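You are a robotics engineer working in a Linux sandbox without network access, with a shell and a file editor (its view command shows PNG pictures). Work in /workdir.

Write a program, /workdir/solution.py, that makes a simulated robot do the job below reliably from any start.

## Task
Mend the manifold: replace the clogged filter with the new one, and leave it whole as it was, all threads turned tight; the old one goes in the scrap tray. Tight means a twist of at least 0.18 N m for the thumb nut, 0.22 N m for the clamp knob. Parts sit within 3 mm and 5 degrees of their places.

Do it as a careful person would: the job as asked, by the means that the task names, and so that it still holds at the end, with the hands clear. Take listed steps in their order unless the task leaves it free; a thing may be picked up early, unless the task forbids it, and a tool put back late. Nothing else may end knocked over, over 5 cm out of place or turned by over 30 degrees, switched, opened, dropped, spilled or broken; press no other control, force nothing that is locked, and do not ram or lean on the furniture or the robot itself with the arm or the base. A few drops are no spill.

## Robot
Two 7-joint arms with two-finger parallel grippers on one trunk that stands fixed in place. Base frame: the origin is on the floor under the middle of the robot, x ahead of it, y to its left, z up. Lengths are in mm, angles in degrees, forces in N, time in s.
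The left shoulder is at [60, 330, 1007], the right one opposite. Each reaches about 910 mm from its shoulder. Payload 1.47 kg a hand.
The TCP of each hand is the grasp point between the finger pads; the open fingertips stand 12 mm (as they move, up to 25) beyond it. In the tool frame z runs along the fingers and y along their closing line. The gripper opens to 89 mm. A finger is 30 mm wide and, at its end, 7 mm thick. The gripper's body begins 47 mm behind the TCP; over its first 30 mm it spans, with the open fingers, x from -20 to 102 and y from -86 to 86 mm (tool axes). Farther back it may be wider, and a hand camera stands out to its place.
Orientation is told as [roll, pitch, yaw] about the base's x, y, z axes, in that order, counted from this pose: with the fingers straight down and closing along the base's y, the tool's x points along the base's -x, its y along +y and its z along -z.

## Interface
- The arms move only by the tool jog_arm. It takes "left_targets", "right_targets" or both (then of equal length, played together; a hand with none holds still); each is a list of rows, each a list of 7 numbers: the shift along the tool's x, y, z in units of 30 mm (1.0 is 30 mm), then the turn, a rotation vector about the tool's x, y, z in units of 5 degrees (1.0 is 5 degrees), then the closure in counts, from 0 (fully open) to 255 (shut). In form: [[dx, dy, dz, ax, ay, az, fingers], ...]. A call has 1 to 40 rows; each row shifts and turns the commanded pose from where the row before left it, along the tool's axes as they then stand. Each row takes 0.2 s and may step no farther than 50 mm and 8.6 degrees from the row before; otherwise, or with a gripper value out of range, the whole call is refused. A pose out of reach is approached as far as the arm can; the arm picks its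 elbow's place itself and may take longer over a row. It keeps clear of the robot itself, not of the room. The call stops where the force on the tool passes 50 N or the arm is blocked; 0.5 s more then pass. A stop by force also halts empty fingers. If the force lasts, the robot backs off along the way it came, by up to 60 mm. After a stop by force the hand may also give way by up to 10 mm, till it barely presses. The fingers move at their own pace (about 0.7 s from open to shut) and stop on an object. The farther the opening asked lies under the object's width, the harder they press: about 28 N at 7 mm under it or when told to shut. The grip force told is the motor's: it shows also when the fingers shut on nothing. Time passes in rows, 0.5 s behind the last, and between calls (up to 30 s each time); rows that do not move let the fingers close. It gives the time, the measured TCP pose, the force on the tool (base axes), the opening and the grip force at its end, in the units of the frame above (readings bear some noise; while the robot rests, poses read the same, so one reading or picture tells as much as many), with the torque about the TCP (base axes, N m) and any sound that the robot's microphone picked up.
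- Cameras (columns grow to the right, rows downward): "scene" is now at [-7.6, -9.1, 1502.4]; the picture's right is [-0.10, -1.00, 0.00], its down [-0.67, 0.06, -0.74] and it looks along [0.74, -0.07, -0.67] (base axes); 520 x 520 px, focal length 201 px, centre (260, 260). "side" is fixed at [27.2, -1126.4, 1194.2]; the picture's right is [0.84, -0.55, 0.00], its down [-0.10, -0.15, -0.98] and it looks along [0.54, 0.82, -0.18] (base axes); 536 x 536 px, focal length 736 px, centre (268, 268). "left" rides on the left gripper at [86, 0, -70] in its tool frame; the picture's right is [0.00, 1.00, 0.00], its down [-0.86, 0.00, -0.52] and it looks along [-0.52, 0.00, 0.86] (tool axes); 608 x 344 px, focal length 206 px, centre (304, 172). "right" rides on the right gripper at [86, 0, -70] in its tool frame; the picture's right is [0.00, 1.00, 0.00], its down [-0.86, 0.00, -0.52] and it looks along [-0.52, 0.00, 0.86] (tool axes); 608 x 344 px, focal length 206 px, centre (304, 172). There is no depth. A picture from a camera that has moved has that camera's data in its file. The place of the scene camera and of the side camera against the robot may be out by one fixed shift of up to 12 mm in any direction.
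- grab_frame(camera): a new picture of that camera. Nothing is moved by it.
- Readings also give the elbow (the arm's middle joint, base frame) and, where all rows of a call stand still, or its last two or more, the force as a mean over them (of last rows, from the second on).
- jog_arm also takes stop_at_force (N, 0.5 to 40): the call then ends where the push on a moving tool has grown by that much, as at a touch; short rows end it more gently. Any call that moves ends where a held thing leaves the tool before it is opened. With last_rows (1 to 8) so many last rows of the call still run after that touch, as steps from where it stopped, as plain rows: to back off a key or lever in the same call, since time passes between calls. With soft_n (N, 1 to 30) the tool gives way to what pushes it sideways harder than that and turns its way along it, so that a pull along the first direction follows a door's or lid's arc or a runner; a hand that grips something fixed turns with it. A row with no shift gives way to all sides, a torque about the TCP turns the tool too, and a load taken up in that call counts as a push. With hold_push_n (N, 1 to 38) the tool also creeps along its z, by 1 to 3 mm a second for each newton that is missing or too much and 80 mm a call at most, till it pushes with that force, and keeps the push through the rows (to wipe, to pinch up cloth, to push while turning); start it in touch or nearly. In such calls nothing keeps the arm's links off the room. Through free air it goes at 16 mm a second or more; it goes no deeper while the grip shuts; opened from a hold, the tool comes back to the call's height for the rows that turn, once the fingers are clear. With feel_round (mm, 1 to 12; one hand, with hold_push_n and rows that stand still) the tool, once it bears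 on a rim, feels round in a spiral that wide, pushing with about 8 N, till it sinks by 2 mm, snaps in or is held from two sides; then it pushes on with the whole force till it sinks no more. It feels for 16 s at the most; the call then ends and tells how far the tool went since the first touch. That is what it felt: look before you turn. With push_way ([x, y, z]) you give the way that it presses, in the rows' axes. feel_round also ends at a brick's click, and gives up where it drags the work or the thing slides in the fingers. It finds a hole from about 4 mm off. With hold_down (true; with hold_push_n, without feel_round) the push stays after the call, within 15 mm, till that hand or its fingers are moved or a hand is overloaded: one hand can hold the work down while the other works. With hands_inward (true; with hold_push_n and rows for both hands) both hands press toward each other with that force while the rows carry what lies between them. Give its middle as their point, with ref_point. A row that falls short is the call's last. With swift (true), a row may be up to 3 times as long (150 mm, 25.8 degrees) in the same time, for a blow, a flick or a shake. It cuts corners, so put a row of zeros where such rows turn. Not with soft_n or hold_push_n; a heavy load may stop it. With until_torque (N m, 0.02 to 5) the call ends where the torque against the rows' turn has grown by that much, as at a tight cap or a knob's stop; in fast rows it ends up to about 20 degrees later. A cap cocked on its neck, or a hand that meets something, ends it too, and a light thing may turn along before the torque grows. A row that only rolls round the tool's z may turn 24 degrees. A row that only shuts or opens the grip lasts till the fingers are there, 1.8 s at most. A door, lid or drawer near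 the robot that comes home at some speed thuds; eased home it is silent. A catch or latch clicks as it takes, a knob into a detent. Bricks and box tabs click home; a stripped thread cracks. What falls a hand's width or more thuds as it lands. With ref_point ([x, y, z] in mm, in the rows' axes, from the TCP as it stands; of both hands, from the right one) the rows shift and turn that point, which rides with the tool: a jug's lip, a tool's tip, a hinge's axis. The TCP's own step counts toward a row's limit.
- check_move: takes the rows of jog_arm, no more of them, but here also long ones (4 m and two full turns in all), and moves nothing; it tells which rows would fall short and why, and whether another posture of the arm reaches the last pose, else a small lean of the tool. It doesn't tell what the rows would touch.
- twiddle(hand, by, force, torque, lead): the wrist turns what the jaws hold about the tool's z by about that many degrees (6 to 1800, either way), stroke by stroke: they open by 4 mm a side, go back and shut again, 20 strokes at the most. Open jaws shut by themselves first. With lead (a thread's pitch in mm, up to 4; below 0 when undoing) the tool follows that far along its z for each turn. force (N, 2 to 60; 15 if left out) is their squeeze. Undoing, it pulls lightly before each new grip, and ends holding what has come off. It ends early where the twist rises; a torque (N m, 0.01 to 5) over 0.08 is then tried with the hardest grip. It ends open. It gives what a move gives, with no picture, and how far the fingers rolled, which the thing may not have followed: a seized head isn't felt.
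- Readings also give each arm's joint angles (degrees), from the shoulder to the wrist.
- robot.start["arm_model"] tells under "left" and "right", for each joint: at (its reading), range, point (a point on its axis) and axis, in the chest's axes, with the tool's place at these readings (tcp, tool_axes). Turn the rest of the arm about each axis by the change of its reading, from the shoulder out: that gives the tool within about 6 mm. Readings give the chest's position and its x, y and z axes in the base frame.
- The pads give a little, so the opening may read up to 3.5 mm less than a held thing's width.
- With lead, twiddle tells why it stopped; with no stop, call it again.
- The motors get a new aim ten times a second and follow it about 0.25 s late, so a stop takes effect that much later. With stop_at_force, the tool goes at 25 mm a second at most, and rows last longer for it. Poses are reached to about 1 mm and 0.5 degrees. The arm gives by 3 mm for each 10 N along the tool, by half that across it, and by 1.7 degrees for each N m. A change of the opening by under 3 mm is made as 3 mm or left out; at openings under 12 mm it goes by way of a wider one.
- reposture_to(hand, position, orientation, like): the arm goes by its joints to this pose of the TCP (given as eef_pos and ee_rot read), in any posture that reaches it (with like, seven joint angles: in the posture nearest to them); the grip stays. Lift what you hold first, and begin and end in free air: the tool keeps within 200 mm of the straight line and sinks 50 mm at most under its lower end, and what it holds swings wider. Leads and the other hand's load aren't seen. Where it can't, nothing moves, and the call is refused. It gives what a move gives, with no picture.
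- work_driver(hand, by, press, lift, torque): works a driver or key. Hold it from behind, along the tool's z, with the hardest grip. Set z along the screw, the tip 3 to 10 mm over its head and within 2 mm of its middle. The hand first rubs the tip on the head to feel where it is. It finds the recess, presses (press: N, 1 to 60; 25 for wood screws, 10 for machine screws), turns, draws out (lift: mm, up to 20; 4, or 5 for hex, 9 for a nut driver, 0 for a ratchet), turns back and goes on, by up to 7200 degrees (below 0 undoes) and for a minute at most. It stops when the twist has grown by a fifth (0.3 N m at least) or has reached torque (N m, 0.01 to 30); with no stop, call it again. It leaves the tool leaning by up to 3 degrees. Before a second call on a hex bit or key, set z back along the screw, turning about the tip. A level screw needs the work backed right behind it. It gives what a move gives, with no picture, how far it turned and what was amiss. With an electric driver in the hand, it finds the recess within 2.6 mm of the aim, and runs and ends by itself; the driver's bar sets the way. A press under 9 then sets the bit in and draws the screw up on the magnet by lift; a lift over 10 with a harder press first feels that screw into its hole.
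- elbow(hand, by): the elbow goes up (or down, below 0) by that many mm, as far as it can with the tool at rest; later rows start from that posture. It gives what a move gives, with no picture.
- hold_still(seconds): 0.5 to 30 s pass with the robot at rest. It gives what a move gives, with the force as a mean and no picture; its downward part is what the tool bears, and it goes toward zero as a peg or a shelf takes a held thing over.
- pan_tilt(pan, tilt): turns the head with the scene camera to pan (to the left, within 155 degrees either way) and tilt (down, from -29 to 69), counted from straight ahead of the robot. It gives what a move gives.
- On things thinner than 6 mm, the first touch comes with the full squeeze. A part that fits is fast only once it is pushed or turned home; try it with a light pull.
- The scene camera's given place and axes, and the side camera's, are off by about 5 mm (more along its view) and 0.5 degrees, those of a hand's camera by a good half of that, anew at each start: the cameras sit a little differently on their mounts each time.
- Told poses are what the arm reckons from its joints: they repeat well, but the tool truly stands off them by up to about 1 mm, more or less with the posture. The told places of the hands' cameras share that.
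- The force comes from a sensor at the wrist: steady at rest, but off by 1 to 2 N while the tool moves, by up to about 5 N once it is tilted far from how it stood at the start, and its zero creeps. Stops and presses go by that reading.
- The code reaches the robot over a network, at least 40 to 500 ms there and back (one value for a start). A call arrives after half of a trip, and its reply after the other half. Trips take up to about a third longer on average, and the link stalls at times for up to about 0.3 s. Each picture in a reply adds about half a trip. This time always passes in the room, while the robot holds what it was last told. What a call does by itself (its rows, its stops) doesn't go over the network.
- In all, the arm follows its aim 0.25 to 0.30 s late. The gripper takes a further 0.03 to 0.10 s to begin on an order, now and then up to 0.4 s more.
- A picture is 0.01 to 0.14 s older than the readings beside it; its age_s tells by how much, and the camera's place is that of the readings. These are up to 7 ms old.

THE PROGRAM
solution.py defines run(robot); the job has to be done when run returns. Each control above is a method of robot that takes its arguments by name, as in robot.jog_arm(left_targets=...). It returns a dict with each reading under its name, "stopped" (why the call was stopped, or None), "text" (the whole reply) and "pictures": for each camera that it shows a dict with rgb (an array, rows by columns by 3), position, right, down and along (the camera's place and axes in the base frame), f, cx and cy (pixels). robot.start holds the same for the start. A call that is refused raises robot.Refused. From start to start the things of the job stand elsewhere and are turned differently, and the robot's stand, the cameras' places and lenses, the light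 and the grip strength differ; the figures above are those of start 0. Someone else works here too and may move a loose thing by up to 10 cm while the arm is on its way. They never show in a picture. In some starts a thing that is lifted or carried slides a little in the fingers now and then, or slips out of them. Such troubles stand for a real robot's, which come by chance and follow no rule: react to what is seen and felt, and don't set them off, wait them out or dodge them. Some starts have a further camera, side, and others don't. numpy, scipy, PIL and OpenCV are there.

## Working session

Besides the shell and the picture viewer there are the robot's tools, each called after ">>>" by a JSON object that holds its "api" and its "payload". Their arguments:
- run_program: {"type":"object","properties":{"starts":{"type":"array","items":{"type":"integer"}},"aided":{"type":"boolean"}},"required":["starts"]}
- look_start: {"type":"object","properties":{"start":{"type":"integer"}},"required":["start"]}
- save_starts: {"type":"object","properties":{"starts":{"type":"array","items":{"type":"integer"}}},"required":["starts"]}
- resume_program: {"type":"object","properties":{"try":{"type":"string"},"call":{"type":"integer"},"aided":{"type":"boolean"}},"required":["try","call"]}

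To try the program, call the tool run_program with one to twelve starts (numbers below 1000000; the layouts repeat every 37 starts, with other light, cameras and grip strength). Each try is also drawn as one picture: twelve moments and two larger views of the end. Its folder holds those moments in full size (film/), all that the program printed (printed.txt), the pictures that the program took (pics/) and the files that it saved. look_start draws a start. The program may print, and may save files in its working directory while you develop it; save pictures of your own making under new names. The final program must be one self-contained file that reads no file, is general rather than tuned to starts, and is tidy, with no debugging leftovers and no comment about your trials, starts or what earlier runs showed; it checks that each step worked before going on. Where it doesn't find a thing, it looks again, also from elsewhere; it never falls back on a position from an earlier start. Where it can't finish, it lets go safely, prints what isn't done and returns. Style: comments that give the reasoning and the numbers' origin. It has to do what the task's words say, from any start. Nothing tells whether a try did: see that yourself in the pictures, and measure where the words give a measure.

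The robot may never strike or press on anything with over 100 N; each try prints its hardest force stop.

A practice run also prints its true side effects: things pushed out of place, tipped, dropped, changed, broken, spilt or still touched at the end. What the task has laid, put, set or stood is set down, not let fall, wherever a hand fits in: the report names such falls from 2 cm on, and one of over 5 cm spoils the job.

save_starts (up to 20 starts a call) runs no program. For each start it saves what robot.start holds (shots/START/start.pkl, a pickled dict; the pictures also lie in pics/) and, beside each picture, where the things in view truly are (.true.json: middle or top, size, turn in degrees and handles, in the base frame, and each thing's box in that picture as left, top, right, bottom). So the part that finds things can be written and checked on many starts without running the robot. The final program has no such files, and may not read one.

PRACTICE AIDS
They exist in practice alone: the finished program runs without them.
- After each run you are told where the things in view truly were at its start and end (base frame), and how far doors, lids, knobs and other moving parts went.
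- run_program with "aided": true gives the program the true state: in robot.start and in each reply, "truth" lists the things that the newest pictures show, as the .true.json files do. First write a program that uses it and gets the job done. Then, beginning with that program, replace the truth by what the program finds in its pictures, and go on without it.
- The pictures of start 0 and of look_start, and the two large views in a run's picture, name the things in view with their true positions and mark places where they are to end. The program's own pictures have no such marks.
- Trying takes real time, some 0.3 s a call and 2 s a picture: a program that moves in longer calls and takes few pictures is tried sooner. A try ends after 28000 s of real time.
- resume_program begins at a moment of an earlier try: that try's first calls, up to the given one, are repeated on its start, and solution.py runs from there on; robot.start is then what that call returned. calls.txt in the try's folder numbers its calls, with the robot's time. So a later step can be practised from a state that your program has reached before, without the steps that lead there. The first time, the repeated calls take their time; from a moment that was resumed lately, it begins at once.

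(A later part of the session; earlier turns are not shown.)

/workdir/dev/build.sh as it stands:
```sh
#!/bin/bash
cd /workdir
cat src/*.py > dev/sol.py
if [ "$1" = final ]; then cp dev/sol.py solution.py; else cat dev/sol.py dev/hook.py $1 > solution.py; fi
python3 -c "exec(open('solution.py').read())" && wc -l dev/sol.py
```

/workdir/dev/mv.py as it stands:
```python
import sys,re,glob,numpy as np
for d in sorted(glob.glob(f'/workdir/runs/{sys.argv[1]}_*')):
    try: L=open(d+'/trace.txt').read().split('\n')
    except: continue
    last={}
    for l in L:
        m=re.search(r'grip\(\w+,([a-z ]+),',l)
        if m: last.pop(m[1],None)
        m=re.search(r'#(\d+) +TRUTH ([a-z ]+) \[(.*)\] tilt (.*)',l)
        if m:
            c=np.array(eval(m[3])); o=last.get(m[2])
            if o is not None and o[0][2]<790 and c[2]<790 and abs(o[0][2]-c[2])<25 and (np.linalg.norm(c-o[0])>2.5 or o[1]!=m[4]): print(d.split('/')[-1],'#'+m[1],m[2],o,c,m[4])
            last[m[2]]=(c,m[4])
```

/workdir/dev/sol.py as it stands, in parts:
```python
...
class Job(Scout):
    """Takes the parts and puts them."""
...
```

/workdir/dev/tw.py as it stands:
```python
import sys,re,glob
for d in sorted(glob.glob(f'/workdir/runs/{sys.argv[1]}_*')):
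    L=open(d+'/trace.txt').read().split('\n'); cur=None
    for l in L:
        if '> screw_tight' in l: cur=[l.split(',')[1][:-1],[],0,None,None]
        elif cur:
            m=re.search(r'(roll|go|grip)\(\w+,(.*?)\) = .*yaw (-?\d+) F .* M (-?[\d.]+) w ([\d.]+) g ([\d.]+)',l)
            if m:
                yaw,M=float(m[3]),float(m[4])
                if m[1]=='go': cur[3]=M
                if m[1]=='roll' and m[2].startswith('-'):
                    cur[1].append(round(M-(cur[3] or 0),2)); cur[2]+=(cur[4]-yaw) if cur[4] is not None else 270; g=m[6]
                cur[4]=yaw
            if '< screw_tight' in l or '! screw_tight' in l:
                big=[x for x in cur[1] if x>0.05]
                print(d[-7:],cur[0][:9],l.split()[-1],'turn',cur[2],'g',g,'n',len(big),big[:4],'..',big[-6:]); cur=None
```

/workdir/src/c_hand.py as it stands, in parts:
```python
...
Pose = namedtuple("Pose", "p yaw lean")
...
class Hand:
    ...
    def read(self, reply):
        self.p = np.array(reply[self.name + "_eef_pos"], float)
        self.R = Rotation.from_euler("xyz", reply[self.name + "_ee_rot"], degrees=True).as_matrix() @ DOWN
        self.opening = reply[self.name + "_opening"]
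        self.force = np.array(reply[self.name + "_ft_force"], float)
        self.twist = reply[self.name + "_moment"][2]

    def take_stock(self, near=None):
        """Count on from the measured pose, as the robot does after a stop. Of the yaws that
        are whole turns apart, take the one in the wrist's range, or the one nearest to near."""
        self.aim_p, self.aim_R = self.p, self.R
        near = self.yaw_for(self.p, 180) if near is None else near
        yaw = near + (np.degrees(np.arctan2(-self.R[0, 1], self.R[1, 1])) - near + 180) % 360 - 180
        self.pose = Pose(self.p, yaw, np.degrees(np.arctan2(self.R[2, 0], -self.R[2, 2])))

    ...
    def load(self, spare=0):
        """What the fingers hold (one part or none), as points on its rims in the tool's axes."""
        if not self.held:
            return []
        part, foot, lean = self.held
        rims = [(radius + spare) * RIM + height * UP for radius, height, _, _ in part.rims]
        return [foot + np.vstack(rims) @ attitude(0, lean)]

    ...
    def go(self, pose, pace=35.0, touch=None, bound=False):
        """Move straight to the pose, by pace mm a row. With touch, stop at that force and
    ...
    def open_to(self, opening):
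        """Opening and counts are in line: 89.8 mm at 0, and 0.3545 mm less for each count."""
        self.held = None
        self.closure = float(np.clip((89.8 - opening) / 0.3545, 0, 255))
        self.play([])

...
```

>>> {"api": "run_program", "payload": {"starts": [37,38,39,40,41,42,43,44,45,46,47,48], "aided": true}}

```text
start 37: the program ran to its end; ended at 1145 s after 554 calls; force stops 0; side effects: none; picture: runs/053_start37/film.png
truly, at the start (base frame, mm): bowl seal middle [690.0, -100.0, 782.0], turned -90.0 degrees; new filter middle [576.0, -181.0, 770.0], turned -146.0 degrees; filter bowl middle [690.0, -100.0, 831.0], turned -90.0 degrees; fiber washer middle [690.0, -100.0, 880.0], turned -90.0 degrees; clamp knob middle [690.0, -100.0, 894.0], turned -90.0 degrees; scrap top [745.0, 180.0, 744.0], turned -55.0 degrees
truly, at the end (base frame, mm): bowl seal middle [690.0, -100.0, 782.0], turned -90.0 degrees; new filter middle [690.0, -100.0, 818.0], turned -157.0 degrees; filter bowl middle [690.0, -100.0, 831.0], turned -60.0 degrees; fiber washer middle [690.0, -100.0, 880.0], turned -105.0 degrees; clamp knob middle [690.0, -100.0, 894.0], turned -71.0 degrees; clogged filter middle [750.0, 187.0, 774.0], turned -87.0 degrees; scrap top [745.0, 180.0, 744.0], turned -55.0 degrees
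t 1144.4 calls 554 views 78 cpu 19

start 38: the program ran to its end; ended at 1033 s after 560 calls; force stops 0; side effects: none; picture: runs/053_start38/film.png
truly, at the start (base frame, mm): bowl seal middle [640.0, -100.0, 782.0], turned -90.0 degrees; new filter middle [605.0, -438.0, 770.0], turned -176.0 degrees; filter bowl middle [640.0, -100.0, 831.0], turned -90.0 degrees; fiber washer middle [640.0, -100.0, 880.0], turned -90.0 degrees; clamp knob middle [640.0, -100.0, 894.0], turned -90.0 degrees; scrap top [649.0, 105.0, 744.0], turned -72.0 degrees; scrap tray middle [649.0, 105.0, 755.0], turned -72.0 degrees
truly, at the end (base frame, mm): bowl seal middle [640.0, -100.0, 782.0], turned -90.0 degrees; new filter middle [641.0, -100.0, 818.0], turned -143.0 degrees; filter bowl middle [640.0, -100.0, 831.0], turned -59.0 degrees; fiber washer middle [640.0, -100.0, 880.0], turned -75.0 degrees; clamp knob middle [640.0, -100.0, 894.0], turned -74.0 degrees; clogged filter middle [646.0, 103.0, 774.0], turned -90.0 degrees; scrap top [649.0, 105.0, 744.0], turned -72.0 degrees
t 1032.7 calls 560 views 77 cpu 19

start 39: the program ran to its end; ended at 1168 s after 595 calls; force stops 0; side effects: none; picture: runs/053_start39/film.png
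truly, at the start (base frame, mm): bowl seal middle [690.0, -150.0, 782.0], turned -90.0 degrees; new filter middle [716.0, -310.0, 770.0], turned 57.0 degrees; filter bowl middle [690.0, -150.0, 831.0], turned -90.0 degrees; fiber washer middle [690.0, -150.0, 880.0], turned -90.0 degrees; clamp knob middle [690.0, -150.0, 894.0], turned -90.0 degrees; scrap top [648.0, 67.0, 744.0], turned -94.0 degrees
truly, at the end (base frame, mm): bowl seal middle [690.0, -150.0, 782.0], turned -90.0 degrees; new filter middle [690.0, -150.0, 818.0], turned 70.0 degrees; filter bowl middle [690.0, -150.0, 831.0], turned -42.0 degrees; fiber washer middle [690.0, -150.0, 880.0], turned -57.0 degrees; clamp knob middle [690.0, -150.0, 894.0], turned -71.0 degrees; clogged filter middle [648.0, 66.0, 774.0], turned -86.0 degrees; scrap top [648.0, 67.0, 744.0], turned -94.0 degrees
Note: the fiber washer slipped from the fingers.
t 1168.0 calls 595 views 84 cpu 21

start 40: the program ran to its end; ended at 1120 s after 553 calls; force stops 0; side effects: none; picture: runs/053_start40/film.png
truly, at the start (base frame, mm): bowl seal middle [640.0, -150.0, 782.0], turned -90.0 degrees; new filter middle [698.0, -468.0, 770.0], turned -109.0 degrees; filter bowl middle [640.0, -150.0, 831.0], turned -90.0 degrees; fiber washer middle [640.0, -150.0, 880.0], turned -90.0 degrees; clamp knob middle [640.0, -150.0, 894.0], turned -90.0 degrees; scrap top [610.0, 210.0, 744.0], turned -53.0 degrees
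truly, at the end (base frame, mm): bowl seal middle [640.0, -150.0, 782.0], turned -90.0 degrees; new filter middle [640.0, -150.0, 818.0], turned -95.0 degrees; filter bowl middle [640.0, -150.0, 831.0], turned -105.0 degrees; fiber washer middle [640.0, -150.0, 880.0], turned -75.0 degrees; clamp knob middle [640.0, -150.0, 894.0], turned -74.0 degrees; clogged filter middle [614.0, 213.0, 774.0], turned -62.0 degrees; scrap top [610.0, 210.0, 744.0], turned -53.0 degrees; scrap tray middle [610.0, 210.0, 755.0], turned -53.0 degrees
t 1119.8 calls 553 views 77 cpu 19

start 41: the program ran to its end; ended at 1103 s after 574 calls; force stops 0; side effects: none; picture: runs/053_start41/film.png
truly, at the start (base frame, mm): bowl seal middle [640.0, -100.0, 782.0], turned -90.0 degrees; new filter middle [671.0, -242.0, 770.0], turned -87.0 degrees; filter bowl middle [640.0, -100.0, 831.0], turned -90.0 degrees; fiber washer middle [640.0, -100.0, 880.0], turned -90.0 degrees; clamp knob middle [640.0, -100.0, 894.0], turned -90.0 degrees; scrap top [690.0, 248.0, 744.0], turned -100.0 degrees
truly, at the end (base frame, mm): bowl seal middle [640.0, -100.0, 782.0], turned -90.0 degrees; new filter middle [640.0, -100.0, 818.0], turned -74.0 degrees; filter bowl middle [640.0, -100.0, 831.0], turned -60.0 degrees; fiber washer middle [640.0, -100.0, 880.0], turned -105.0 degrees; clamp knob middle [640.0, -100.0, 894.0], turned -89.0 degrees; clogged filter middle [691.0, 249.0, 774.0], turned -84.0 degrees; scrap top [690.0, 248.0, 744.0], turned -100.0 degrees; scrap tray middle [690.0, 248.0, 755.0], turned -100.0 degrees
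t 1103.1 calls 574 views 77 cpu 19

start 42: the program ran to its end; ended at 10 s after 4 calls; force stops 0; side effects: none; picture: runs/053_start42/film.png
truly, at the start (base frame, mm): bowl seal middle [640.0, 50.0, 782.0], turned -90.0 degrees; new filter middle [715.0, -45.0, 770.0], turned -71.0 degrees; filter bowl middle [640.0, 50.0, 831.0], turned -90.0 degrees; fiber washer middle [640.0, 50.0, 880.0], turned -90.0 degrees; clamp knob middle [640.0, 50.0, 894.0], turned -90.0 degrees; scrap top [661.0, 418.0, 744.0], turned -74.0 degrees
truly, at the end (base frame, mm): bowl seal middle [640.0, 50.0, 782.0], turned -90.0 degrees; new filter middle [715.0, -45.0, 770.0], turned -71.0 degrees; filter bowl middle [640.0, 50.0, 831.0], turned -90.0 degrees; fiber washer middle [640.0, 50.0, 880.0], turned -90.0 degrees; clamp knob middle [640.0, 50.0, 894.0], turned -90.0 degrees; scrap top [661.0, 418.0, 744.0], turned -74.0 degrees; scrap tray middle [661.0, 418.0, 755.0], turned -74.0 degrees
Stopped: the right arm fell short of a pose.
Not done: find the things on the bench; take off the clamp knob; take off the fiber washer; take off the filter bowl; take off the thumb nut; take off the end disc; put the clogged filter in the scrap tray; fit the new filter; fit the end disc; fit the thumb nut; fit the filter bowl; fit the fiber washer; fit the clamp knob.
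t 9.7 calls 4 views 0 cpu 0

start 43: the program ran to its end; ended at 985 s after 556 calls; force stops 0; side effects: none; picture: runs/053_start43/film.png
truly, at the start (base frame, mm): bowl seal middle [640.0, -50.0, 782.0], turned -90.0 degrees; new filter middle [533.0, -172.0, 770.0], turned 113.0 degrees; filter bowl middle [640.0, -50.0, 831.0], turned -90.0 degrees; fiber washer middle [640.0, -50.0, 880.0], turned -90.0 degrees; clamp knob middle [640.0, -50.0, 894.0], turned -90.0 degrees; scrap top [710.0, 157.0, 744.0], turned -93.0 degrees
truly, at the end (base frame, mm): bowl seal middle [640.0, -50.0, 782.0], turned -90.0 degrees; new filter middle [640.0, -50.0, 818.0], turned 120.0 degrees; filter bowl middle [640.0, -50.0, 831.0], turned -75.0 degrees; fiber washer middle [640.0, -50.0, 880.0], turned -75.0 degrees; clamp knob middle [640.0, -50.0, 894.0], turned -71.0 degrees; clogged filter middle [708.0, 156.0, 774.0], turned -94.0 degrees; scrap top [710.0, 157.0, 744.0], turned -93.0 degrees
t 984.5 calls 556 views 77 cpu 19

start 44: the program ran to its end; ended at 1085 s after 539 calls; force stops 0; side effects: none; picture: runs/053_start44/film.png
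truly, at the start (base frame, mm): bowl seal middle [690.0, -100.0, 782.0], turned -90.0 degrees; new filter middle [624.0, -394.0, 770.0], turned -122.0 degrees; filter bowl middle [690.0, -100.0, 831.0], turned -90.0 degrees; fiber washer middle [690.0, -100.0, 880.0], turned -90.0 degrees; clamp knob middle [690.0, -100.0, 894.0], turned -90.0 degrees; scrap top [744.0, 129.0, 744.0], turned -87.0 degrees
truly, at the end (base frame, mm): bowl seal middle [690.0, -100.0, 782.0], turned -90.0 degrees; new filter middle [691.0, -100.0, 818.0], turned -96.0 degrees; filter bowl middle [690.0, -100.0, 831.0], turned -101.0 degrees; fiber washer middle [690.0, -100.0, 880.0], turned -75.0 degrees; clamp knob middle [690.0, -100.0, 894.0], turned -74.0 degrees; clogged filter middle [750.0, 125.0, 774.0], turned -91.0 degrees; scrap top [744.0, 129.0, 744.0], turned -87.0 degrees
t 1084.8 calls 539 views 77 cpu 18

start 45: the program ran to its end; ended at 1047 s after 552 calls; force stops 0; side effects: none; picture: runs/053_start45/film.png
truly, at the start (base frame, mm): bowl seal middle [640.0, -150.0, 782.0], turned -90.0 degrees; new filter middle [646.0, -265.0, 770.0], turned -131.0 degrees; filter bowl middle [640.0, -150.0, 831.0], turned -90.0 degrees; fiber washer middle [640.0, -150.0, 880.0], turned -90.0 degrees; clamp knob middle [640.0, -150.0, 894.0], turned -90.0 degrees; scrap top [629.0, 182.0, 744.0], turned -79.0 degrees
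truly, at the end (base frame, mm): bowl seal middle [640.0, -150.0, 782.0], turned -90.0 degrees; new filter middle [640.0, -149.0, 818.0], turned -120.0 degrees; filter bowl middle [641.0, -150.0, 831.0], turned -75.0 degrees; fiber washer middle [640.0, -150.0, 880.0], turned -90.0 degrees; clamp knob middle [640.0, -150.0, 894.0], turned -88.0 degrees; clogged filter middle [632.0, 180.0, 774.0], turned -95.0 degrees; scrap top [629.0, 182.0, 744.0], turned -79.0 degrees; scrap tray middle [629.0, 182.0, 755.0], turned -79.0 degrees
t 1046.5 calls 552 views 77 cpu 19

start 46: the program ran to its end; ended at 1332 s after 608 calls; force stops 0; side effects: none; picture: runs/053_start46/film.png
truly, at the start (base frame, mm): bowl seal middle [640.0, 50.0, 782.0], turned -90.0 degrees; new filter middle [709.0, -322.0, 770.0], turned 132.0 degrees; filter bowl middle [640.0, 50.0, 831.0], turned -90.0 degrees; fiber washer middle [640.0, 50.0, 880.0], turned -90.0 degrees; clamp knob middle [640.0, 50.0, 894.0], turned -90.0 degrees; scrap top [572.0, 346.0, 744.0], turned -100.0 degrees
truly, at the end (base frame, mm): bowl seal middle [640.0, 50.0, 782.0], turned -90.0 degrees; new filter middle [640.0, 49.0, 818.0], turned 155.0 degrees; filter bowl middle [640.0, 50.0, 831.0], turned -70.0 degrees; fiber washer middle [640.0, 50.0, 880.0], turned -110.0 degrees; clamp knob middle [640.0, 50.0, 894.0], turned -89.0 degrees; clogged filter middle [571.0, 350.0, 774.0], turned -92.0 degrees; scrap top [572.0, 346.0, 744.0], turned -100.0 degrees; scrap tray middle [572.0, 346.0, 755.0], turned -100.0 degrees
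Note: the thumb nut slipped from the fingers.
t 1331.3 calls 608 views 87 cpu 21

start 47: the program ran to its end; ended at 1313 s after 605 calls; force stops 0; side effects: none; picture: runs/053_start47/film.png
truly, at the start (base frame, mm): bowl seal middle [690.0, -50.0, 782.0], turned -90.0 degrees; new filter middle [772.0, -372.0, 770.0], turned -169.0 degrees; filter bowl middle [690.0, -50.0, 831.0], turned -90.0 degrees; fiber washer middle [690.0, -50.0, 880.0], turned -90.0 degrees; clamp knob middle [690.0, -50.0, 894.0], turned -90.0 degrees; scrap top [734.0, 286.0, 744.0], turned -116.0 degrees
truly, at the end (base frame, mm): bowl seal middle [690.0, -50.0, 782.0], turned -90.0 degrees; new filter middle [689.0, -51.0, 818.0], turned -142.0 degrees; end disc middle [690.0, -50.0, 851.0], turned -75.0 degrees; filter bowl middle [690.0, -50.0, 831.0], turned -103.0 degrees; fiber washer middle [690.0, -50.0, 880.0], turned -76.0 degrees; thumb nut middle [690.0, -50.0, 859.0], turned -20.0 degrees; clamp knob middle [690.0, -50.0, 894.0], turned -75.0 degrees; clogged filter middle [734.0, 290.0, 774.0], turned -84.0 degrees; scrap top [734.0, 286.0, 744.0], turned -116.0 degrees; scrap tray middle [734.0, 286.0, 755.0], turned -116.0 degrees
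t 1312.3 calls 605 views 90 cpu 22

start 48: the program ran to its end; ended at 1259 s after 645 calls; force stops 0; side effects: none; picture: runs/053_start48/film.png
truly, at the start (base frame, mm): bowl seal middle [640.0, 50.0, 782.0], turned -90.0 degrees; new filter middle [574.0, -52.0, 770.0], turned 37.0 degrees; filter bowl middle [640.0, 50.0, 831.0], turned -90.0 degrees; fiber washer middle [640.0, 50.0, 880.0], turned -90.0 degrees; clamp knob middle [640.0, 50.0, 894.0], turned -90.0 degrees; scrap top [608.0, 254.0, 744.0], turned -109.0 degrees; scrap tray middle [608.0, 254.0, 755.0], turned -109.0 degrees
truly, at the end (base frame, mm): bowl seal middle [640.0, 50.0, 782.0], turned -90.0 degrees; new filter middle [640.0, 49.0, 818.0], turned 48.0 degrees; filter bowl middle [640.0, 50.0, 831.0], turned -120.0 degrees; fiber washer middle [640.0, 50.0, 880.0], turned -103.0 degrees; clamp knob middle [640.0, 50.0, 894.0], turned -86.0 degrees; clogged filter middle [608.0, 253.0, 774.0], turned -88.0 degrees; scrap top [608.0, 254.0, 744.0], turned -109.0 degrees; scrap tray middle [608.0, 254.0, 755.0], turned -109.0 degrees
Note: the end disc slipped from the fingers.
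t 1258.4 calls 645 views 91 cpu 22
```

```bash
cd /workdir; cat runs/053_start42/trace.txt | cut -c1-220; cat runs/053_start42/calls.txt | cut -c1-400; python3 dev/mv.py '053'; python3 dev/tw.py 053
```

```text
    0.0 #0   > survey()
    4.8 #2    go(left,([500.00 280.10 1101.90],90.00,0.00)) = True err [0.20 0.60 1.00] z 1102.9 yaw 90 F [0.00 0.10 0.00] M 0.000 w 5.9 g 0.1
    9.7 #4    ! go(right,([500.00 -279.90 1101.90],-90.00,0.00)) Mishap the right arm fell short of a pose
    9.7 #4   ! survey() Mishap the right arm fell short of a pose
    9.7 #4   > withdraw(left)
    9.7 #4   > withdraw(right)
1 1.5 s jog_arm
2 4.8 s jog_arm
3 6.3 s jog_arm
4 9.7 s jog_arm
053_start39 #148 fiber washer (array([ 692., -425.,  782.]), '0') [ 689. -420.  783.] 1
053_start48 #338 end disc (array([686., 209., 783.]), '0') [731. 459. 783.] 0
start37 thumb nut True turn 2180.0 g 27.4 n 29 [0.08, 0.09, 0.12, 0.15] .. [0.18, 0.24, 0.28, 0.31, 0.32, 0.23]
start37 clamp kno True turn 2187.0 g 27.6 n 14 [0.1, 0.1, 0.14, 0.13] .. [0.28, 0.22, 0.36, 0.41, 0.33, 0.44]
start38 thumb nut True turn 2179.0 g 26.8 n 30 [0.11, 0.13, 0.13, 0.12] .. [0.12, 0.1, 0.1, 0.23, 0.24, 0.28]
start38 clamp kno True turn 2192.0 g 27.3 n 18 [0.08, 0.08, 0.12, 0.12] .. [0.36, 0.39, 0.32, 0.27, 0.35, 0.45]
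start39 thumb nut True turn 2209.0 g 22.9 n 36 [0.09, 0.15, 0.13, 0.16] .. [0.23, 0.27, 0.25, 0.22, 0.24, 0.23]
start39 clamp kno True turn 2191.0 g 19.0 n 18 [0.06, 0.11, 0.1, 0.14] .. [0.27, 0.31, 0.34, 0.2, 0.41, 0.39]
start40 thumb nut True turn 2166.0 g 28.1 n 24 [0.11, 0.14, 0.17, 0.18] .. [0.11, 0.09, 0.06, 0.17, 0.3, 0.36]
start40 clamp kno True turn 2196.0 g 27.3 n 20 [0.07, 0.08, 0.13, 0.16] .. [0.3, 0.24, 0.33, 0.33, 0.32, 0.43]
start41 thumb nut True turn 2196.0 g 22.6 n 35 [0.12, 0.11, 0.15, 0.13] .. [0.13, 0.11, 0.09, 0.2, 0.24, 0.24]
start41 clamp kno True turn 2195.0 g 22.1 n 21 [0.08, 0.08, 0.11, 0.12] .. [0.37, 0.32, 0.34, 0.3, 0.35, 0.42]
start43 thumb nut True turn 2184.0 g 27.1 n 27 [0.1, 0.14, 0.16, 0.14] .. [0.17, 0.21, 0.22, 0.32, 0.33, 0.28]
start43 clamp kno True turn 2187.0 g 27.2 n 17 [0.1, 0.08, 0.11, 0.13] .. [0.25, 0.24, 0.25, 0.29, 0.38, 0.38]
start44 thumb nut True turn 2147.0 g 27.8 n 16 [0.08, 0.11, 0.14, 0.15] .. [0.32, 0.28, 0.37, 0.31, 0.3, 0.3]
start44 clamp kno True turn 2191.0 g 27.0 n 19 [0.09, 0.1, 0.09, 0.11] .. [0.3, 0.32, 0.32, 0.37, 0.33, 0.43]
start45 thumb nut True turn 2159.0 g 28.0 n 25 [0.11, 0.13, 0.12, 0.23] .. [0.14, 0.27, 0.22, 0.32, 0.31, 0.27]
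start45 clamp kno True turn 2190.0 g 26.4 n 19 [0.08, 0.09, 0.12, 0.13] .. [0.27, 0.37, 0.33, 0.34, 0.29, 0.39]
start46 thumb nut True turn 2190.0 g 21.4 n 32 [0.11, 0.11, 0.19, 0.2] .. [0.16, 0.1, 0.12, 0.08, 0.12, 0.2]
start46 clamp kno True turn 2192.0 g 21.3 n 19 [0.09, 0.11, 0.1, 0.2] .. [0.27, 0.36, 0.36, 0.39, 0.36, 0.43]
start47 thumb nut True turn 2152.0 g 27.1 n 20 [0.09, 0.13, 0.17, 0.13] .. [0.29, 0.31, 0.28, 0.32, 0.29, 0.28]
start47 clamp kno True turn 2193.0 g 27.1 n 19 [0.09, 0.08, 0.09, 0.08] .. [0.29, 0.35, 0.36, 0.35, 0.4, 0.39]
start48 thumb nut True turn 2268.0 g 21.2 n 55 [0.1, 0.14, 0.13, 0.11] .. [0.18, 0.11, 0.06, 0.12, 0.23, 0.2]
start48 clamp kno True turn 2188.0 g 22.6 n 12 [0.1, 0.11, 0.15, 0.13] .. [0.18, 0.15, 0.4, 0.33, 0.28, 0.37]
```

View /workdir/runs/053_start42/film.png

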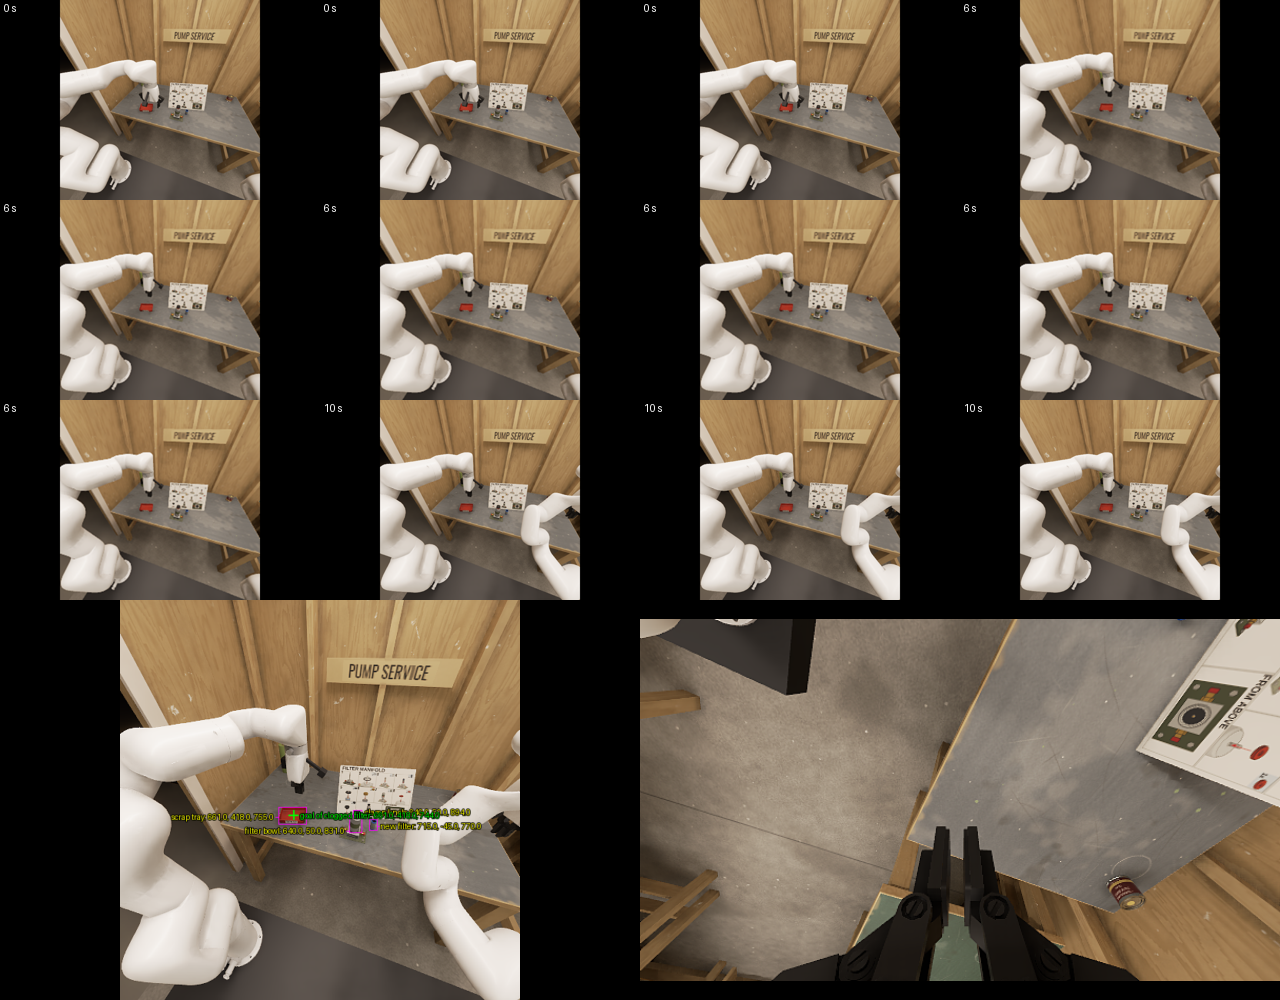

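>>> {"api": "save_starts", "payload": {"starts": [42]}}

```text
shots/42: start.pkl, pics/000_scene.true.json, pics/000_right.true.json, pics/000_left.true.json, pics/000_side.true.json
```

```bash
cd /workdir; python3 - <<'EOF'
import pickle,numpy as np
np.set_printoptions(precision=0,suppress=True,linewidth=200)
for n in list(range(37))+[42]:
    s=pickle.load(open(f'shots/{n}/start.pkl','rb'))
    print(n,*[f"{np.array(s[h+'_eef_pos'])} {np.array(s[h+'_ee_rot'])} {np.array(s[h+'_joint angles'])} |" for h in ('left','right')])
EOF
```

```text
0 [ 380.   95. 1170.] [ 0. -0.  0.] [  49.  -13.  -11.   97.   -2.   96. -141.] | [ 407. -221. 1097.] [-0. -0. -0.] [  79.  -35.  -43.  116.  -23.   90. -139.] |
1 [ 389.   41. 1062.] [0. 0. 0.] [  39.   -8.    2.  110.    0.   78. -139.] | [ 318. -228. 1141.] [-0. -0.  0.] [  63.  -42.  -24.  119.  -16.  100. -138.] |
2 [ 388.   48. 1062.] [ 0.  0. -0.] [  38.   -9.    2.  111.    0.   78. -140.] | [ 343. -188. 1186.] [ 0. -0. -0.] [  66.  -30.  -25.  105.  -13.  102. -138.] |
3 [ 390.   37. 1062.] [0. 0. 0.] [  36.   -8.    5.  110.    1.   78. -139.] | [ 392. -246. 1111.] [0. 0. 0.] [  77.  -39.  -41.  116.  -25.   95. -140.] |
4 [ 362.  150. 1142.] [0. 0. 0.] [  63.  -25.  -23.  110.  -10.   93. -139.] | [ 360. -153. 1152.] [0. 0. 0.] [  57.  -24.  -19.  108.   -8.   95. -141.] |
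5 [ 365.  286. 1121.] [0. 0. 0.] [  37.  -34.  -19.  120.  -10.   92. -160.] | [ 376. -108. 1149.] [0. 0. 0.] [  53.  -16.  -14.  103.   -4.   93. -141.] |
6 [ 376.  109. 1192.] [ 0. -0.  0.] [  50.  -14.  -12.   93.   -3.  100. -142.] | [ 349. -177. 1183.] [0. 0. 0.] [  70.  -29.  -27.  104.  -13.  102. -137.] |
7 [ 458.   64. 1187.] [0. 0. 0.] [  21.    6.   14.   74.   -1.  101. -145.] | [ 314. -232. 1173.] [0. 0. 0.] [  68.  -42.  -25.  113.  -17.  106. -136.] |
8 [ 373.  120. 1089.] [0. 0. 0.] [  47.  -20.  -11.  116.   -4.   83. -142.] | [ 347. -181. 1117.] [0. 0. 0.] [  68.  -34.  -28.  119.  -15.   92. -136.] |
9 [ 348.  180. 1182.] [-0. -0.  0.] [  75.  -31.  -30.  105.  -15.  102. -135.] | [ 360. -152. 1102.] [0. 0. 0.] [  58.  -27.  -20.  118.   -9.   87. -140.] |
10 [ 377.  108. 1088.] [0. 0. 0.] [  39.  -18.   -4.  115.   -1.   82. -144.] | [ 433. -234. 1118.] [0. 0. 0.] [  92.  -38.  -52.  108.  -29.   97. -137.] |
11 [ 322.  223. 1132.] [0. 0. 0.] [  66.  -42.  -26.  121.  -17.   98. -136.] | [ 381.  -91. 1120.] [0. 0. 0.] [  49.  -14.  -10.  107.   -2.   88. -141.] |
12 [ 378.  105. 1189.] [0. 0. 0.] [  48.  -13.  -10.   93.   -2.   99. -142.] | [ 341. -192. 1179.] [0. 0. 0.] [  67.  -32.  -25.  107.  -13.  102. -138.] |
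13 [ 392.  247. 1169.] [ 0. -0.  0.] [  88.  -40.  -43.  104.  -27.  106. -136.] | [ 365. -142. 1158.] [0. 0. 0.] [  58.  -22.  -19.  106.   -7.   95. -141.] |
14 [ 339.  195. 1145.] [-0. -0. -0.] [  64.  -34.  -24.  115.  -13.   97. -139.] | [ 367. -136. 1088.] [0. 0. 0.] [  59.  -24.  -21.  119.   -8.   84. -139.] |
15 [ 365.  140. 1184.] [0. 0. 0.] [  41.  -19.   -7.  100.   -2.   99. -146.] | [ 344. -188. 1108.] [-0.  0. -0.] [  63.  -35.  -25.  121.  -14.   91. -138.] |
16 [ 385.   69. 1123.] [-0.  0.  0.] [  37.  -11.    2.  103.    0.   88. -142.] | [ 331. -210. 1159.] [ 0. -0.  0.] [  65.  -37.  -25.  113.  -15.  100. -138.] |
17 [ 350.  176. 1143.] [0. 0. 0.] [  52.  -28.  -17.  113.   -8.   94. -143.] | [ 379.  -99. 1106.] [0. 0. 0.] [  49.  -16.  -11.  111.   -3.   85. -141.] |
18 [ 362.  147. 1125.] [ 0.  0. -0.] [  63.  -26.  -23.  113.  -10.   91. -139.] | [ 400. -232. 1082.] [0. 0. 0.] [  83.  -41.  -46.  120.  -28.   92. -135.] |
19 [ 383.   81. 1134.] [0. 0. 0.] [  42.  -12.   -4.  102.   -1.   90. -142.] | [ 339. -196. 1140.] [0. 0. 0.] [  69.  -36.  -27.  116.  -16.   97. -136.] |
20 [ 361.  151. 1121.] [ 0.  0. -0.] [  43.  -24.   -9.  115.   -4.   89. -146.] | [ 405. -224. 1087.] [ 0. -0.  0.] [  78.  -36.  -44.  118.  -24.   89. -139.] |
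21 [ 318.   40. 1138.] [0. 0. 0.] [  38.  -16.    8.  105.    2.   91. -134.] | [ 385. -256. 1102.] [0. 0. 0.] [  75.  -42.  -40.  119.  -26.   94. -139.] |
22 [ 380.   92. 1124.] [ 0.  0. -0.] [  45.  -14.   -7.  106.   -2.   88. -142.] | [ 374. -272. 1137.] [ 0. -0.  0.] [  76.  -44.  -39.  114.  -26.  101. -139.] |
23 [ 373.  119. 1086.] [0. 0. 0.] [  47.  -20.  -10.  117.   -4.   83. -143.] | [ 347. -181. 1155.] [0. 0. 0.] [  69.  -32.  -27.  111.  -14.   98. -136.] |
24 [ 378.  101. 1188.] [ 0. -0.  0.] [  44.  -12.   -6.   93.   -1.   99. -143.] | [ 330. -211. 1171.] [0. 0. 0.] [  68.  -37.  -26.  111.  -16.  103. -136.] |
25 [ 369.  130. 1145.] [ 0. -0. -0.] [  53.  -20.  -16.  107.   -6.   92. -142.] | [ 314. -234. 1161.] [-0.  0.  0.] [  65.  -42.  -24.  116.  -16.  103. -137.] |
26 [ 350.  176. 1114.] [0. 0. 0.] [  63.  -32.  -25.  119.  -13.   91. -138.] | [ 341. -192. 1121.] [0. 0. 0.] [  64.  -35.  -25.  120.  -14.   93. -138.] |
27 [ 370.  129. 1188.] [-0.  0.  0.] [  62.  -18.  -22.   97.   -7.  100. -140.] | [ 360. -155. 1098.] [0. 0. 0.] [  58.  -27.  -20.  120.   -9.   86. -141.] |
28 [ 365.  142. 1106.] [0. 0. 0.] [  63.  -25.  -24.  116.  -10.   87. -138.] | [ 361. -149. 1182.] [0. 0. 0.] [  57.  -22.  -19.  101.   -7.   99. -142.] |
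29 [ 377.  104. 1086.] [0. 0. 0.] [  39.  -17.   -3.  115.   -1.   82. -144.] | [ 345. -186. 1118.] [ 0.  0. -0.] [  63.  -34.  -24.  119.  -14.   92. -138.] |
30 [ 378.  101. 1140.] [0. 0. 0.] [  44.  -15.   -7.  104.   -2.   91. -142.] | [ 359. -157. 1088.] [ 0. -0.  0.] [  58.  -28.  -21.  122.  -10.   85. -140.] |
31 [ 366.  139. 1187.] [ 0.  0. -0.] [  67.  -21.  -26.   98.   -9.  100. -139.] | [ 355. -165. 1145.] [0. 0. 0.] [  69.  -30.  -28.  111.  -13.   95. -136.] |
32 [ 386.   63. 1104.] [-0.  0.  0.] [  38.  -11.    1.  106.    0.   85. -141.] | [ 349. -177. 1146.] [0. 0. 0.] [  67.  -31.  -26.  112.  -13.   96. -137.] |
33 [ 376.  108. 1085.] [0. 0. 0.] [  50.  -18.  -12.  116.   -4.   82. -141.] | [ 337. -200. 1142.] [ 0.  0. -0.] [  64.  -36.  -25.  116.  -14.   97. -138.] |
34 [ 341.  194. 1155.] [ 0. -0. -0.] [  67.  -34.  -26.  112.  -15.   99. -137.] | [ 355. -165. 1133.] [ 0. -0.  0.] [  62.  -29.  -23.  114.  -11.   93. -139.] |
35 [ 379.  100. 1088.] [0. 0. 0.] [  39.  -16.   -2.  114.   -1.   83. -144.] | [ 338. -198. 1136.] [-0.  0.  0.] [  64.  -36.  -25.  117.  -14.   96. -138.] |
36 [ 372.  123. 1162.] [-0.  0.  0.] [  63.  -19.  -23.  102.   -7.   95. -139.] | [ 358. -157. 1152.] [-0.  0. -0.] [  70.  -27.  -28.  109.  -12.   96. -136.] |
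42 [ 404.  225. 1090.] [0. 0. 0.] [  78.  -36.  -43.  118.  -24.   90. -139.] | [ 396. -548. 1167.] [0. 0. 0.] [-78. -16.  37.  96.   9.  96. 138.] |
```

>>> {"api": "save_starts", "payload": {"starts": [79,116,153,190,227,264,50,87,124,161,46,83,120,157,48,85,122,159,196,233]}}

```text
shots/79: start.pkl, pics/000_scene.true.json, pics/000_right.true.json, pics/000_left.true.json, pics/000_side.true.json
shots/116: start.pkl, pics/000_scene.true.json, pics/000_right.true.json, pics/000_left.true.json, pics/000_side.true.json
shots/153: start.pkl, pics/000_scene.true.json, pics/000_right.true.json, pics/000_left.true.json, pics/000_side.true.json
shots/190: start.pkl, pics/000_scene.true.json, pics/000_right.true.json, pics/000_left.true.json, pics/000_side.true.json
shots/227: start.pkl, pics/000_scene.true.json, pics/000_right.true.json, pics/000_left.true.json, pics/000_side.true.json
shots/264: start.pkl, pics/000_scene.true.json, pics/000_right.true.json, pics/000_left.true.json, pics/000_side.true.json
shots/50: start.pkl, pics/000_scene.true.json, pics/000_right.true.json, pics/000_left.true.json, pics/000_side.true.json
shots/87: start.pkl, pics/000_scene.true.json, pics/000_right.true.json, pics/000_left.true.json, pics/000_side.true.json
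shots/124: start.pkl, pics/000_scene.true.json, pics/000_right.true.json, pics/000_left.true.json, pics/000_side.true.json
shots/161: start.pkl, pics/000_scene.true.json, pics/000_right.true.json, pics/000_left.true.json, pics/000_side.true.json
shots/46: start.pkl, pics/000_scene.true.json, pics/000_right.true.json, pics/000_left.true.json, pics/000_side.true.json
shots/83: start.pkl, pics/000_scene.true.json, pics/000_right.true.json, pics/000_left.true.json, pics/000_side.true.json
shots/120: start.pkl, pics/000_scene.true.json, pics/000_right.true.json, pics/000_left.true.json, pics/000_side.true.json
shots/157: start.pkl, pics/000_scene.true.json, pics/000_right.true.json, pics/000_left.true.json, pics/000_side.true.json
shots/48: start.pkl, pics/000_scene.true.json, pics/000_right.true.json, pics/000_left.true.json, pics/000_side.true.json
shots/85: start.pkl, pics/000_scene.true.json, pics/000_right.true.json, pics/000_left.true.json, pics/000_side.true.json
shots/122: start.pkl, pics/000_scene.true.json, pics/000_right.true.json, pics/000_left.true.json, pics/000_side.true.json
shots/159: start.pkl, pics/000_scene.true.json, pics/000_right.true.json, pics/000_left.true.json, pics/000_side.true.json
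shots/196: start.pkl, pics/000_scene.true.json, pics/000_right.true.json, pics/000_left.true.json, pics/000_side.true.json
shots/233: start.pkl, pics/000_scene.true.json, pics/000_right.true.json, pics/000_left.true.json, pics/000_side.true.json
```

>>> {"api": "save_starts", "payload": {"starts": [51,52,53,54,55,56,57,58,59,60,61,62,63,64,65,66,67,68,69,70]}}

```text
shots/51: start.pkl, pics/000_scene.true.json, pics/000_right.true.json, pics/000_left.true.json, pics/000_side.true.json
shots/52: start.pkl, pics/000_scene.true.json, pics/000_right.true.json, pics/000_left.true.json, pics/000_side.true.json
shots/53: start.pkl, pics/000_scene.true.json, pics/000_right.true.json, pics/000_left.true.json, pics/000_side.true.json
shots/54: start.pkl, pics/000_scene.true.json, pics/000_right.true.json, pics/000_left.true.json, pics/000_side.true.json
shots/55: start.pkl, pics/000_scene.true.json, pics/000_right.true.json, pics/000_left.true.json, pics/000_side.true.json
shots/56: start.pkl, pics/000_scene.true.json, pics/000_right.true.json, pics/000_left.true.json, pics/000_side.true.json
shots/57: start.pkl, pics/000_scene.true.json, pics/000_right.true.json, pics/000_left.true.json, pics/000_side.true.json
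shots/58: start.pkl, pics/000_scene.true.json, pics/000_right.true.json, pics/000_left.true.json, pics/000_side.true.json
shots/59: start.pkl, pics/000_scene.true.json, pics/000_right.true.json, pics/000_left.true.json, pics/000_side.true.json
shots/60: start.pkl, pics/000_scene.true.json, pics/000_right.true.json, pics/000_left.true.json, pics/000_side.true.json
shots/61: start.pkl, pics/000_scene.true.json, pics/000_right.true.json, pics/000_left.true.json, pics/000_side.true.json
shots/62: start.pkl, pics/000_scene.true.json, pics/000_right.true.json, pics/000_left.true.json, pics/000_side.true.json
shots/63: start.pkl, pics/000_scene.true.json, pics/000_right.true.json, pics/000_left.true.json, pics/000_side.true.json
shots/64: start.pkl, pics/000_scene.true.json, pics/000_right.true.json, pics/000_left.true.json, pics/000_side.true.json
shots/65: start.pkl, pics/000_scene.true.json, pics/000_right.true.json, pics/000_left.true.json, pics/000_side.true.json
shots/66: start.pkl, pics/000_scene.true.json, pics/000_right.true.json, pics/000_left.true.json, pics/000_side.true.json
shots/67: start.pkl, pics/000_scene.true.json, pics/000_right.true.json, pics/000_left.true.json, pics/000_side.true.json
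shots/68: start.pkl, pics/000_scene.true.json, pics/000_right.true.json, pics/000_left.true.json, pics/000_side.true.json
shots/69: start.pkl, pics/000_scene.true.json, pics/000_right.true.json, pics/000_left.true.json, pics/000_side.true.json
shots/70: start.pkl, pics/000_scene.true.json, pics/000_right.true.json, pics/000_left.true.json, pics/000_side.true.json
```

```bash
cd /workdir; python3 - <<'EOF'
import pickle,numpy as np,os
np.set_printoptions(precision=0,suppress=True,linewidth=200)
for n in sorted(map(int,os.listdir('shots')),key=lambda n:(n%37,n)):
    if n<37: continue
    s=pickle.load(open(f'shots/{n}/start.pkl','rb'))
    odd=[h for h in ('left','right') if not (-150<s[h+'_joint angles'][6]<-130 and s[h+'_joint angles'][0]>15)]
    print(n,n%37,*[f"{h} {np.array(s[h+'_eef_pos'])} {np.array(s[h+'_ee_rot'])} {np.array(s[h+'_joint angles'])} |" for h in odd],end='\n' if odd else '; ')
print()
for h in ('left','right'): print([j['range'] for j in s['arm_model'][h]['joints']] if 'joints' in s['arm_model'][h] else s['arm_model'][h])
EOF
```

```text
42 5 right [ 396. -548. 1167.] [0. 0. 0.] [-78. -16.  37.  96.   9.  96. 138.] |
79 5; 116 5; 153 5; 190 5 left [ 382.  262. 1086.] [0. 0. 0.] [  40.  -31.  -20.  124.  -10.   86. -157.] |
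227 5; 264 5; 46 9; 83 9; 120 9; 157 9; 48 11; 85 11; 122 11; 159 11; 196 11; 233 11; 50 13; 87 13; 124 13; 161 13; 51 14; 52 15; 53 16; 54 17 left [ 408.  219. 1096.] [-0.  0.  0.] [  42.  -23.  -19.  117.   -7.   85. -155.] |
55 18; 56 19; 57 20; 58 21; 59 22; 60 23; 61 24; 62 25; 63 26; 64 27; 65 28 left [ 418.  199. 1090.] [0. 0. 0.] [  41.  -20.  -17.  116.   -6.   83. -154.] |
66 29; 67 30; 68 31; 69 32 left [ 458.   66. 1189.] [0. 0. 0.] [  14.    6.   21.   73.   -2.  101. -145.] |
70 33; 
{'at': [53.1, -17.41, -14.56, 111.44, -4.03, 85.36, -140.54], 'range': [[-175.0, 175.0], [-116.0, 118.0], [-175.0, 175.0], [-3.0, 181.0], [-175.0, 175.0], [-95.0, 178.0], [-175.0, 175.0]], 'point': [[60.0, 330.0, 0.0], [60.0, 330.0, 0.0], [7.4, 400.1, 279.6], [47.0, 369.3, 294.8], [318.9, 152.6, 344.7], [318.9, 152.6, 344.7], [377.3, 103.8, 247.8]], 'axis': [[0.0, 0.0, -1.0], [0.7996, 0.6005, 0.0], [0.1797, -0.2393, -0.9542], [0.6299, 0.773, -0.0752], [-0.769, 0.6343, 0.0793], [0.636, 0.7717, -0.0052], [0.002, 0.0051, 1.0]], 'slides': [False, False, False, False, False, False, False], 'tcp': [377.0, 103.0, 98.0], 'tool_axes': [[-1.0, 0.0007, 0.002], [0.0007, 1.0, -0.0051], [-0.002, -0.0051, -1.0]]}
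{'at': [69.22, -31.6, -27.34, 111.96, -14.0, 96.56, -136.19], 'range': [[-175.0, 175.0], [-116.0, 118.0], [-175.0, 175.0], [-3.0, 181.0], [-175.0, 175.0], [-95.0, 178.0], [-175.0, 175.0]], 'point': [[60.0, -330.0, 0.0], [60.0, -330.0, 0.0], [5.5, -473.5, 249.6], [42.2, -445.0, 274.0], [294.5, -228.7, 387.5], [294.5, -228.7, 387.5], [349.2, -176.1, 290.4]], 'axis': [[0.0, 0.0, 1.0], [-0.935, 0.3547, 0.0], [-0.1859, -0.4899, 0.8517], [-0.6918, 0.6808, 0.2406], [0.7166, 0.6882, 0.1133], [-0.6927, 0.7213, 0.0003], [-0.0009, -0.0005, -1.0]], 'slides': [False, False, False, False, False, False, False], 'tcp': [349.1, -176.2, 140.6], 'tool_axes': [[-1.0, -0.0006, 0.0009], [-0.0006, 1.0, -0.0005], [-0.0009, -0.0005, -1.0]]}
```

```bash
cd /workdir; cat > /tmp/x5.py <<'EOF'
def experiment(s):
    R = s.hands[0].robot
    def show(tag):
        r = R.hold_still(seconds=0.5)
        print(tag, r["time_s"], *[f"{np.round(r[h + '_joint angles']).astype(int).tolist()} e{np.round(r[h + '_elbow']).astype(int).tolist()}" for h in ("left", "right")])
    odd = R.start["right_joint angles"][6] > 0
    for hand in s.hands:
        hand.open_to(6)
        pose = Pose(hand.shoulder + [440, -50 * hand.side, 95], hand.side * 90.0, 0.0)
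        if odd:
            r = R.reposture_to(hand=hand.name, position=pose.p.tolist(), orientation=[0, 0, pose.yaw], like=[45, -10, -25, 90, -5, 95, -70])
            print(r["stopped"], r["text"][:150].replace("\n", " ")); hand.read(r); hand.take_stock()
        else: hand.go(pose)
    show("first")
    for hand in s.hands: hand.go(Pose(hand.shoulder + [630, -70 * hand.side, 65], hand.side * 180.0, 31.0))
    show("survey")
    for hand in s.hands: hand.go(hand.home)
    show("home")
Job.steps = lambda s: [("x", experiment, (s,))]
Job.withdraw = lambda s, h: None
EOF
dev/build.sh /tmp/x5.py
```

```text
1504 dev/sol.py
```

>>> {"api": "run_program", "payload": {"starts": [42,69,54], "aided": true}}

```text
start 42: the program ran to its end; ended at 26 s after 11 calls; force stops 0; side effects: none; picture: runs/057_start42/film.png
truly, at the start (base frame, mm): bowl seal middle [640.0, 50.0, 782.0], turned -90.0 degrees; new filter middle [715.0, -45.0, 770.0], turned -71.0 degrees; filter bowl middle [640.0, 50.0, 831.0], turned -90.0 degrees; fiber washer middle [640.0, 50.0, 880.0], turned -90.0 degrees; clamp knob middle [640.0, 50.0, 894.0], turned -90.0 degrees; scrap top [661.0, 418.0, 744.0], turned -74.0 degrees
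truly, at the end (base frame, mm): bowl seal middle [640.0, 50.0, 782.0], turned -90.0 degrees; new filter middle [715.0, -45.0, 770.0], turned -71.0 degrees; filter bowl middle [640.0, 50.0, 831.0], turned -90.0 degrees; fiber washer middle [640.0, 50.0, 880.0], turned -90.0 degrees; clamp knob middle [640.0, 50.0, 894.0], turned -90.0 degrees; scrap top [661.0, 418.0, 744.0], turned -74.0 degrees; scrap tray middle [661.0, 418.0, 755.0], turned -74.0 degrees
None time_s: 3.5 left_eef_pos: [500.7, 281.0, 1101.6] left_ee_rot: [0.0, -0.1, 90.2] left_ft_force: [0.1, 0.0, -0.1] left_moment: [0.01, 0.0, 0.0] left_ope
None time_s: 10.2 left_eef_pos: [500.1, 279.7, 1101.6] left_ee_rot: [-0.1, -0.1, 89.9] left_ft_force: [0.1, 0.0, 0.0] left_moment: [0.0, 0.01, 0.01] left_o
first 11.4 [38, -8, -29, 102, -4, 84, -80] e[81, 346, 1304] [35, -7, -26, 102, -3, 85, -81] e[81, -343, 1304]
survey 19.4 [38, 9, -32, 102, 2, 39, 5] e[149, 297, 1289] [40, 10, -35, 102, 4, 39, 4] e[150, -294, 1289]
home 25.7 [32, -21, -36, 119, -12, 78, 1] e[23, 390, 1296] [34, -21, -37, 120, -13, 78, 2] e[22, -393, 1295]
t 25.7 calls 11 views 0 cpu 0

start 69: the program ran to its end; ended at 24 s after 11 calls; force stops 0; side effects: none; picture: runs/057_start69/film.png
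truly, at the start (base frame, mm): bowl seal middle [640.0, -150.0, 782.0], turned -90.0 degrees; new filter middle [560.0, -299.0, 770.0], turned -148.0 degrees; filter bowl middle [640.0, -150.0, 831.0], turned -90.0 degrees; fiber washer middle [640.0, -150.0, 880.0], turned -90.0 degrees; clamp knob middle [640.0, -150.0, 894.0], turned -90.0 degrees; scrap top [679.0, 174.0, 744.0], turned -83.0 degrees
truly, at the end (base frame, mm): bowl seal middle [640.0, -150.0, 782.0], turned -90.0 degrees; new filter middle [560.0, -299.0, 770.0], turned -148.0 degrees; filter bowl middle [640.0, -150.0, 831.0], turned -90.0 degrees; fiber washer middle [640.0, -150.0, 880.0], turned -90.0 degrees; clamp knob middle [640.0, -150.0, 894.0], turned -90.0 degrees; scrap top [679.0, 174.0, 744.0], turned -83.0 degrees; scrap tray middle [679.0, 174.0, 755.0], turned -83.0 degrees
first 10.6 [-1, -6, 7, 102, 1, 85, -85] e[79, 324, 1304] [64, -11, -51, 102, -9, 85, -76] e[86, -369, 1301]
survey 18.2 [3, 8, 4, 102, -7, 39, 12] e[154, 321, 1289] [64, 17, -64, 101, 18, 41, -5] e[148, -254, 1281]
home 24.2 [-5, -16, -5, 120, -2, 76, -9] e[27, 331, 1303] [59, -32, -54, 118, -26, 83, 13] e[29, -464, 1271]
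t 24.2 calls 11 views 0 cpu 0

start 54: the program ran to its end; ended at 24 s after 11 calls; force stops 0; side effects: none; picture: runs/057_start54/film.png
truly, at the start (base frame, mm): bowl seal middle [690.0, 50.0, 782.0], turned -90.0 degrees; new filter middle [685.0, -110.0, 770.0], turned 48.0 degrees; filter bowl middle [690.0, 50.0, 831.0], turned -90.0 degrees; fiber washer middle [690.0, 50.0, 880.0], turned -90.0 degrees; clamp knob middle [690.0, 50.0, 894.0], turned -90.0 degrees; scrap top [726.0, 390.0, 744.0], turned -89.0 degrees
truly, at the end (base frame, mm): bowl seal middle [690.0, 50.0, 782.0], turned -90.0 degrees; new filter middle [685.0, -110.0, 770.0], turned 48.0 degrees; filter bowl middle [690.0, 50.0, 831.0], turned -90.0 degrees; fiber washer middle [690.0, 50.0, 880.0], turned -90.0 degrees; clamp knob middle [690.0, 50.0, 894.0], turned -90.0 degrees; scrap top [726.0, 390.0, 744.0], turned -89.0 degrees; scrap tray middle [726.0, 390.0, 755.0], turned -89.0 degrees
first 10.6 [27, -7, -19, 102, -2, 85, -82] e[80, 339, 1304] [28, -7, -20, 102, -2, 85, -82] e[81, -339, 1304]
survey 18.3 [28, 9, -22, 102, 0, 39, 7] e[152, 304, 1289] [29, 9, -23, 102, 0, 39, 7] e[152, -303, 1289]
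home 24.3 [24, -19, -29, 120, -9, 77, -2] e[23, 374, 1299] [25, -19, -30, 120, -10, 77, -2] e[22, -377, 1299]
t 24.3 calls 11 views 0 cpu 0
```

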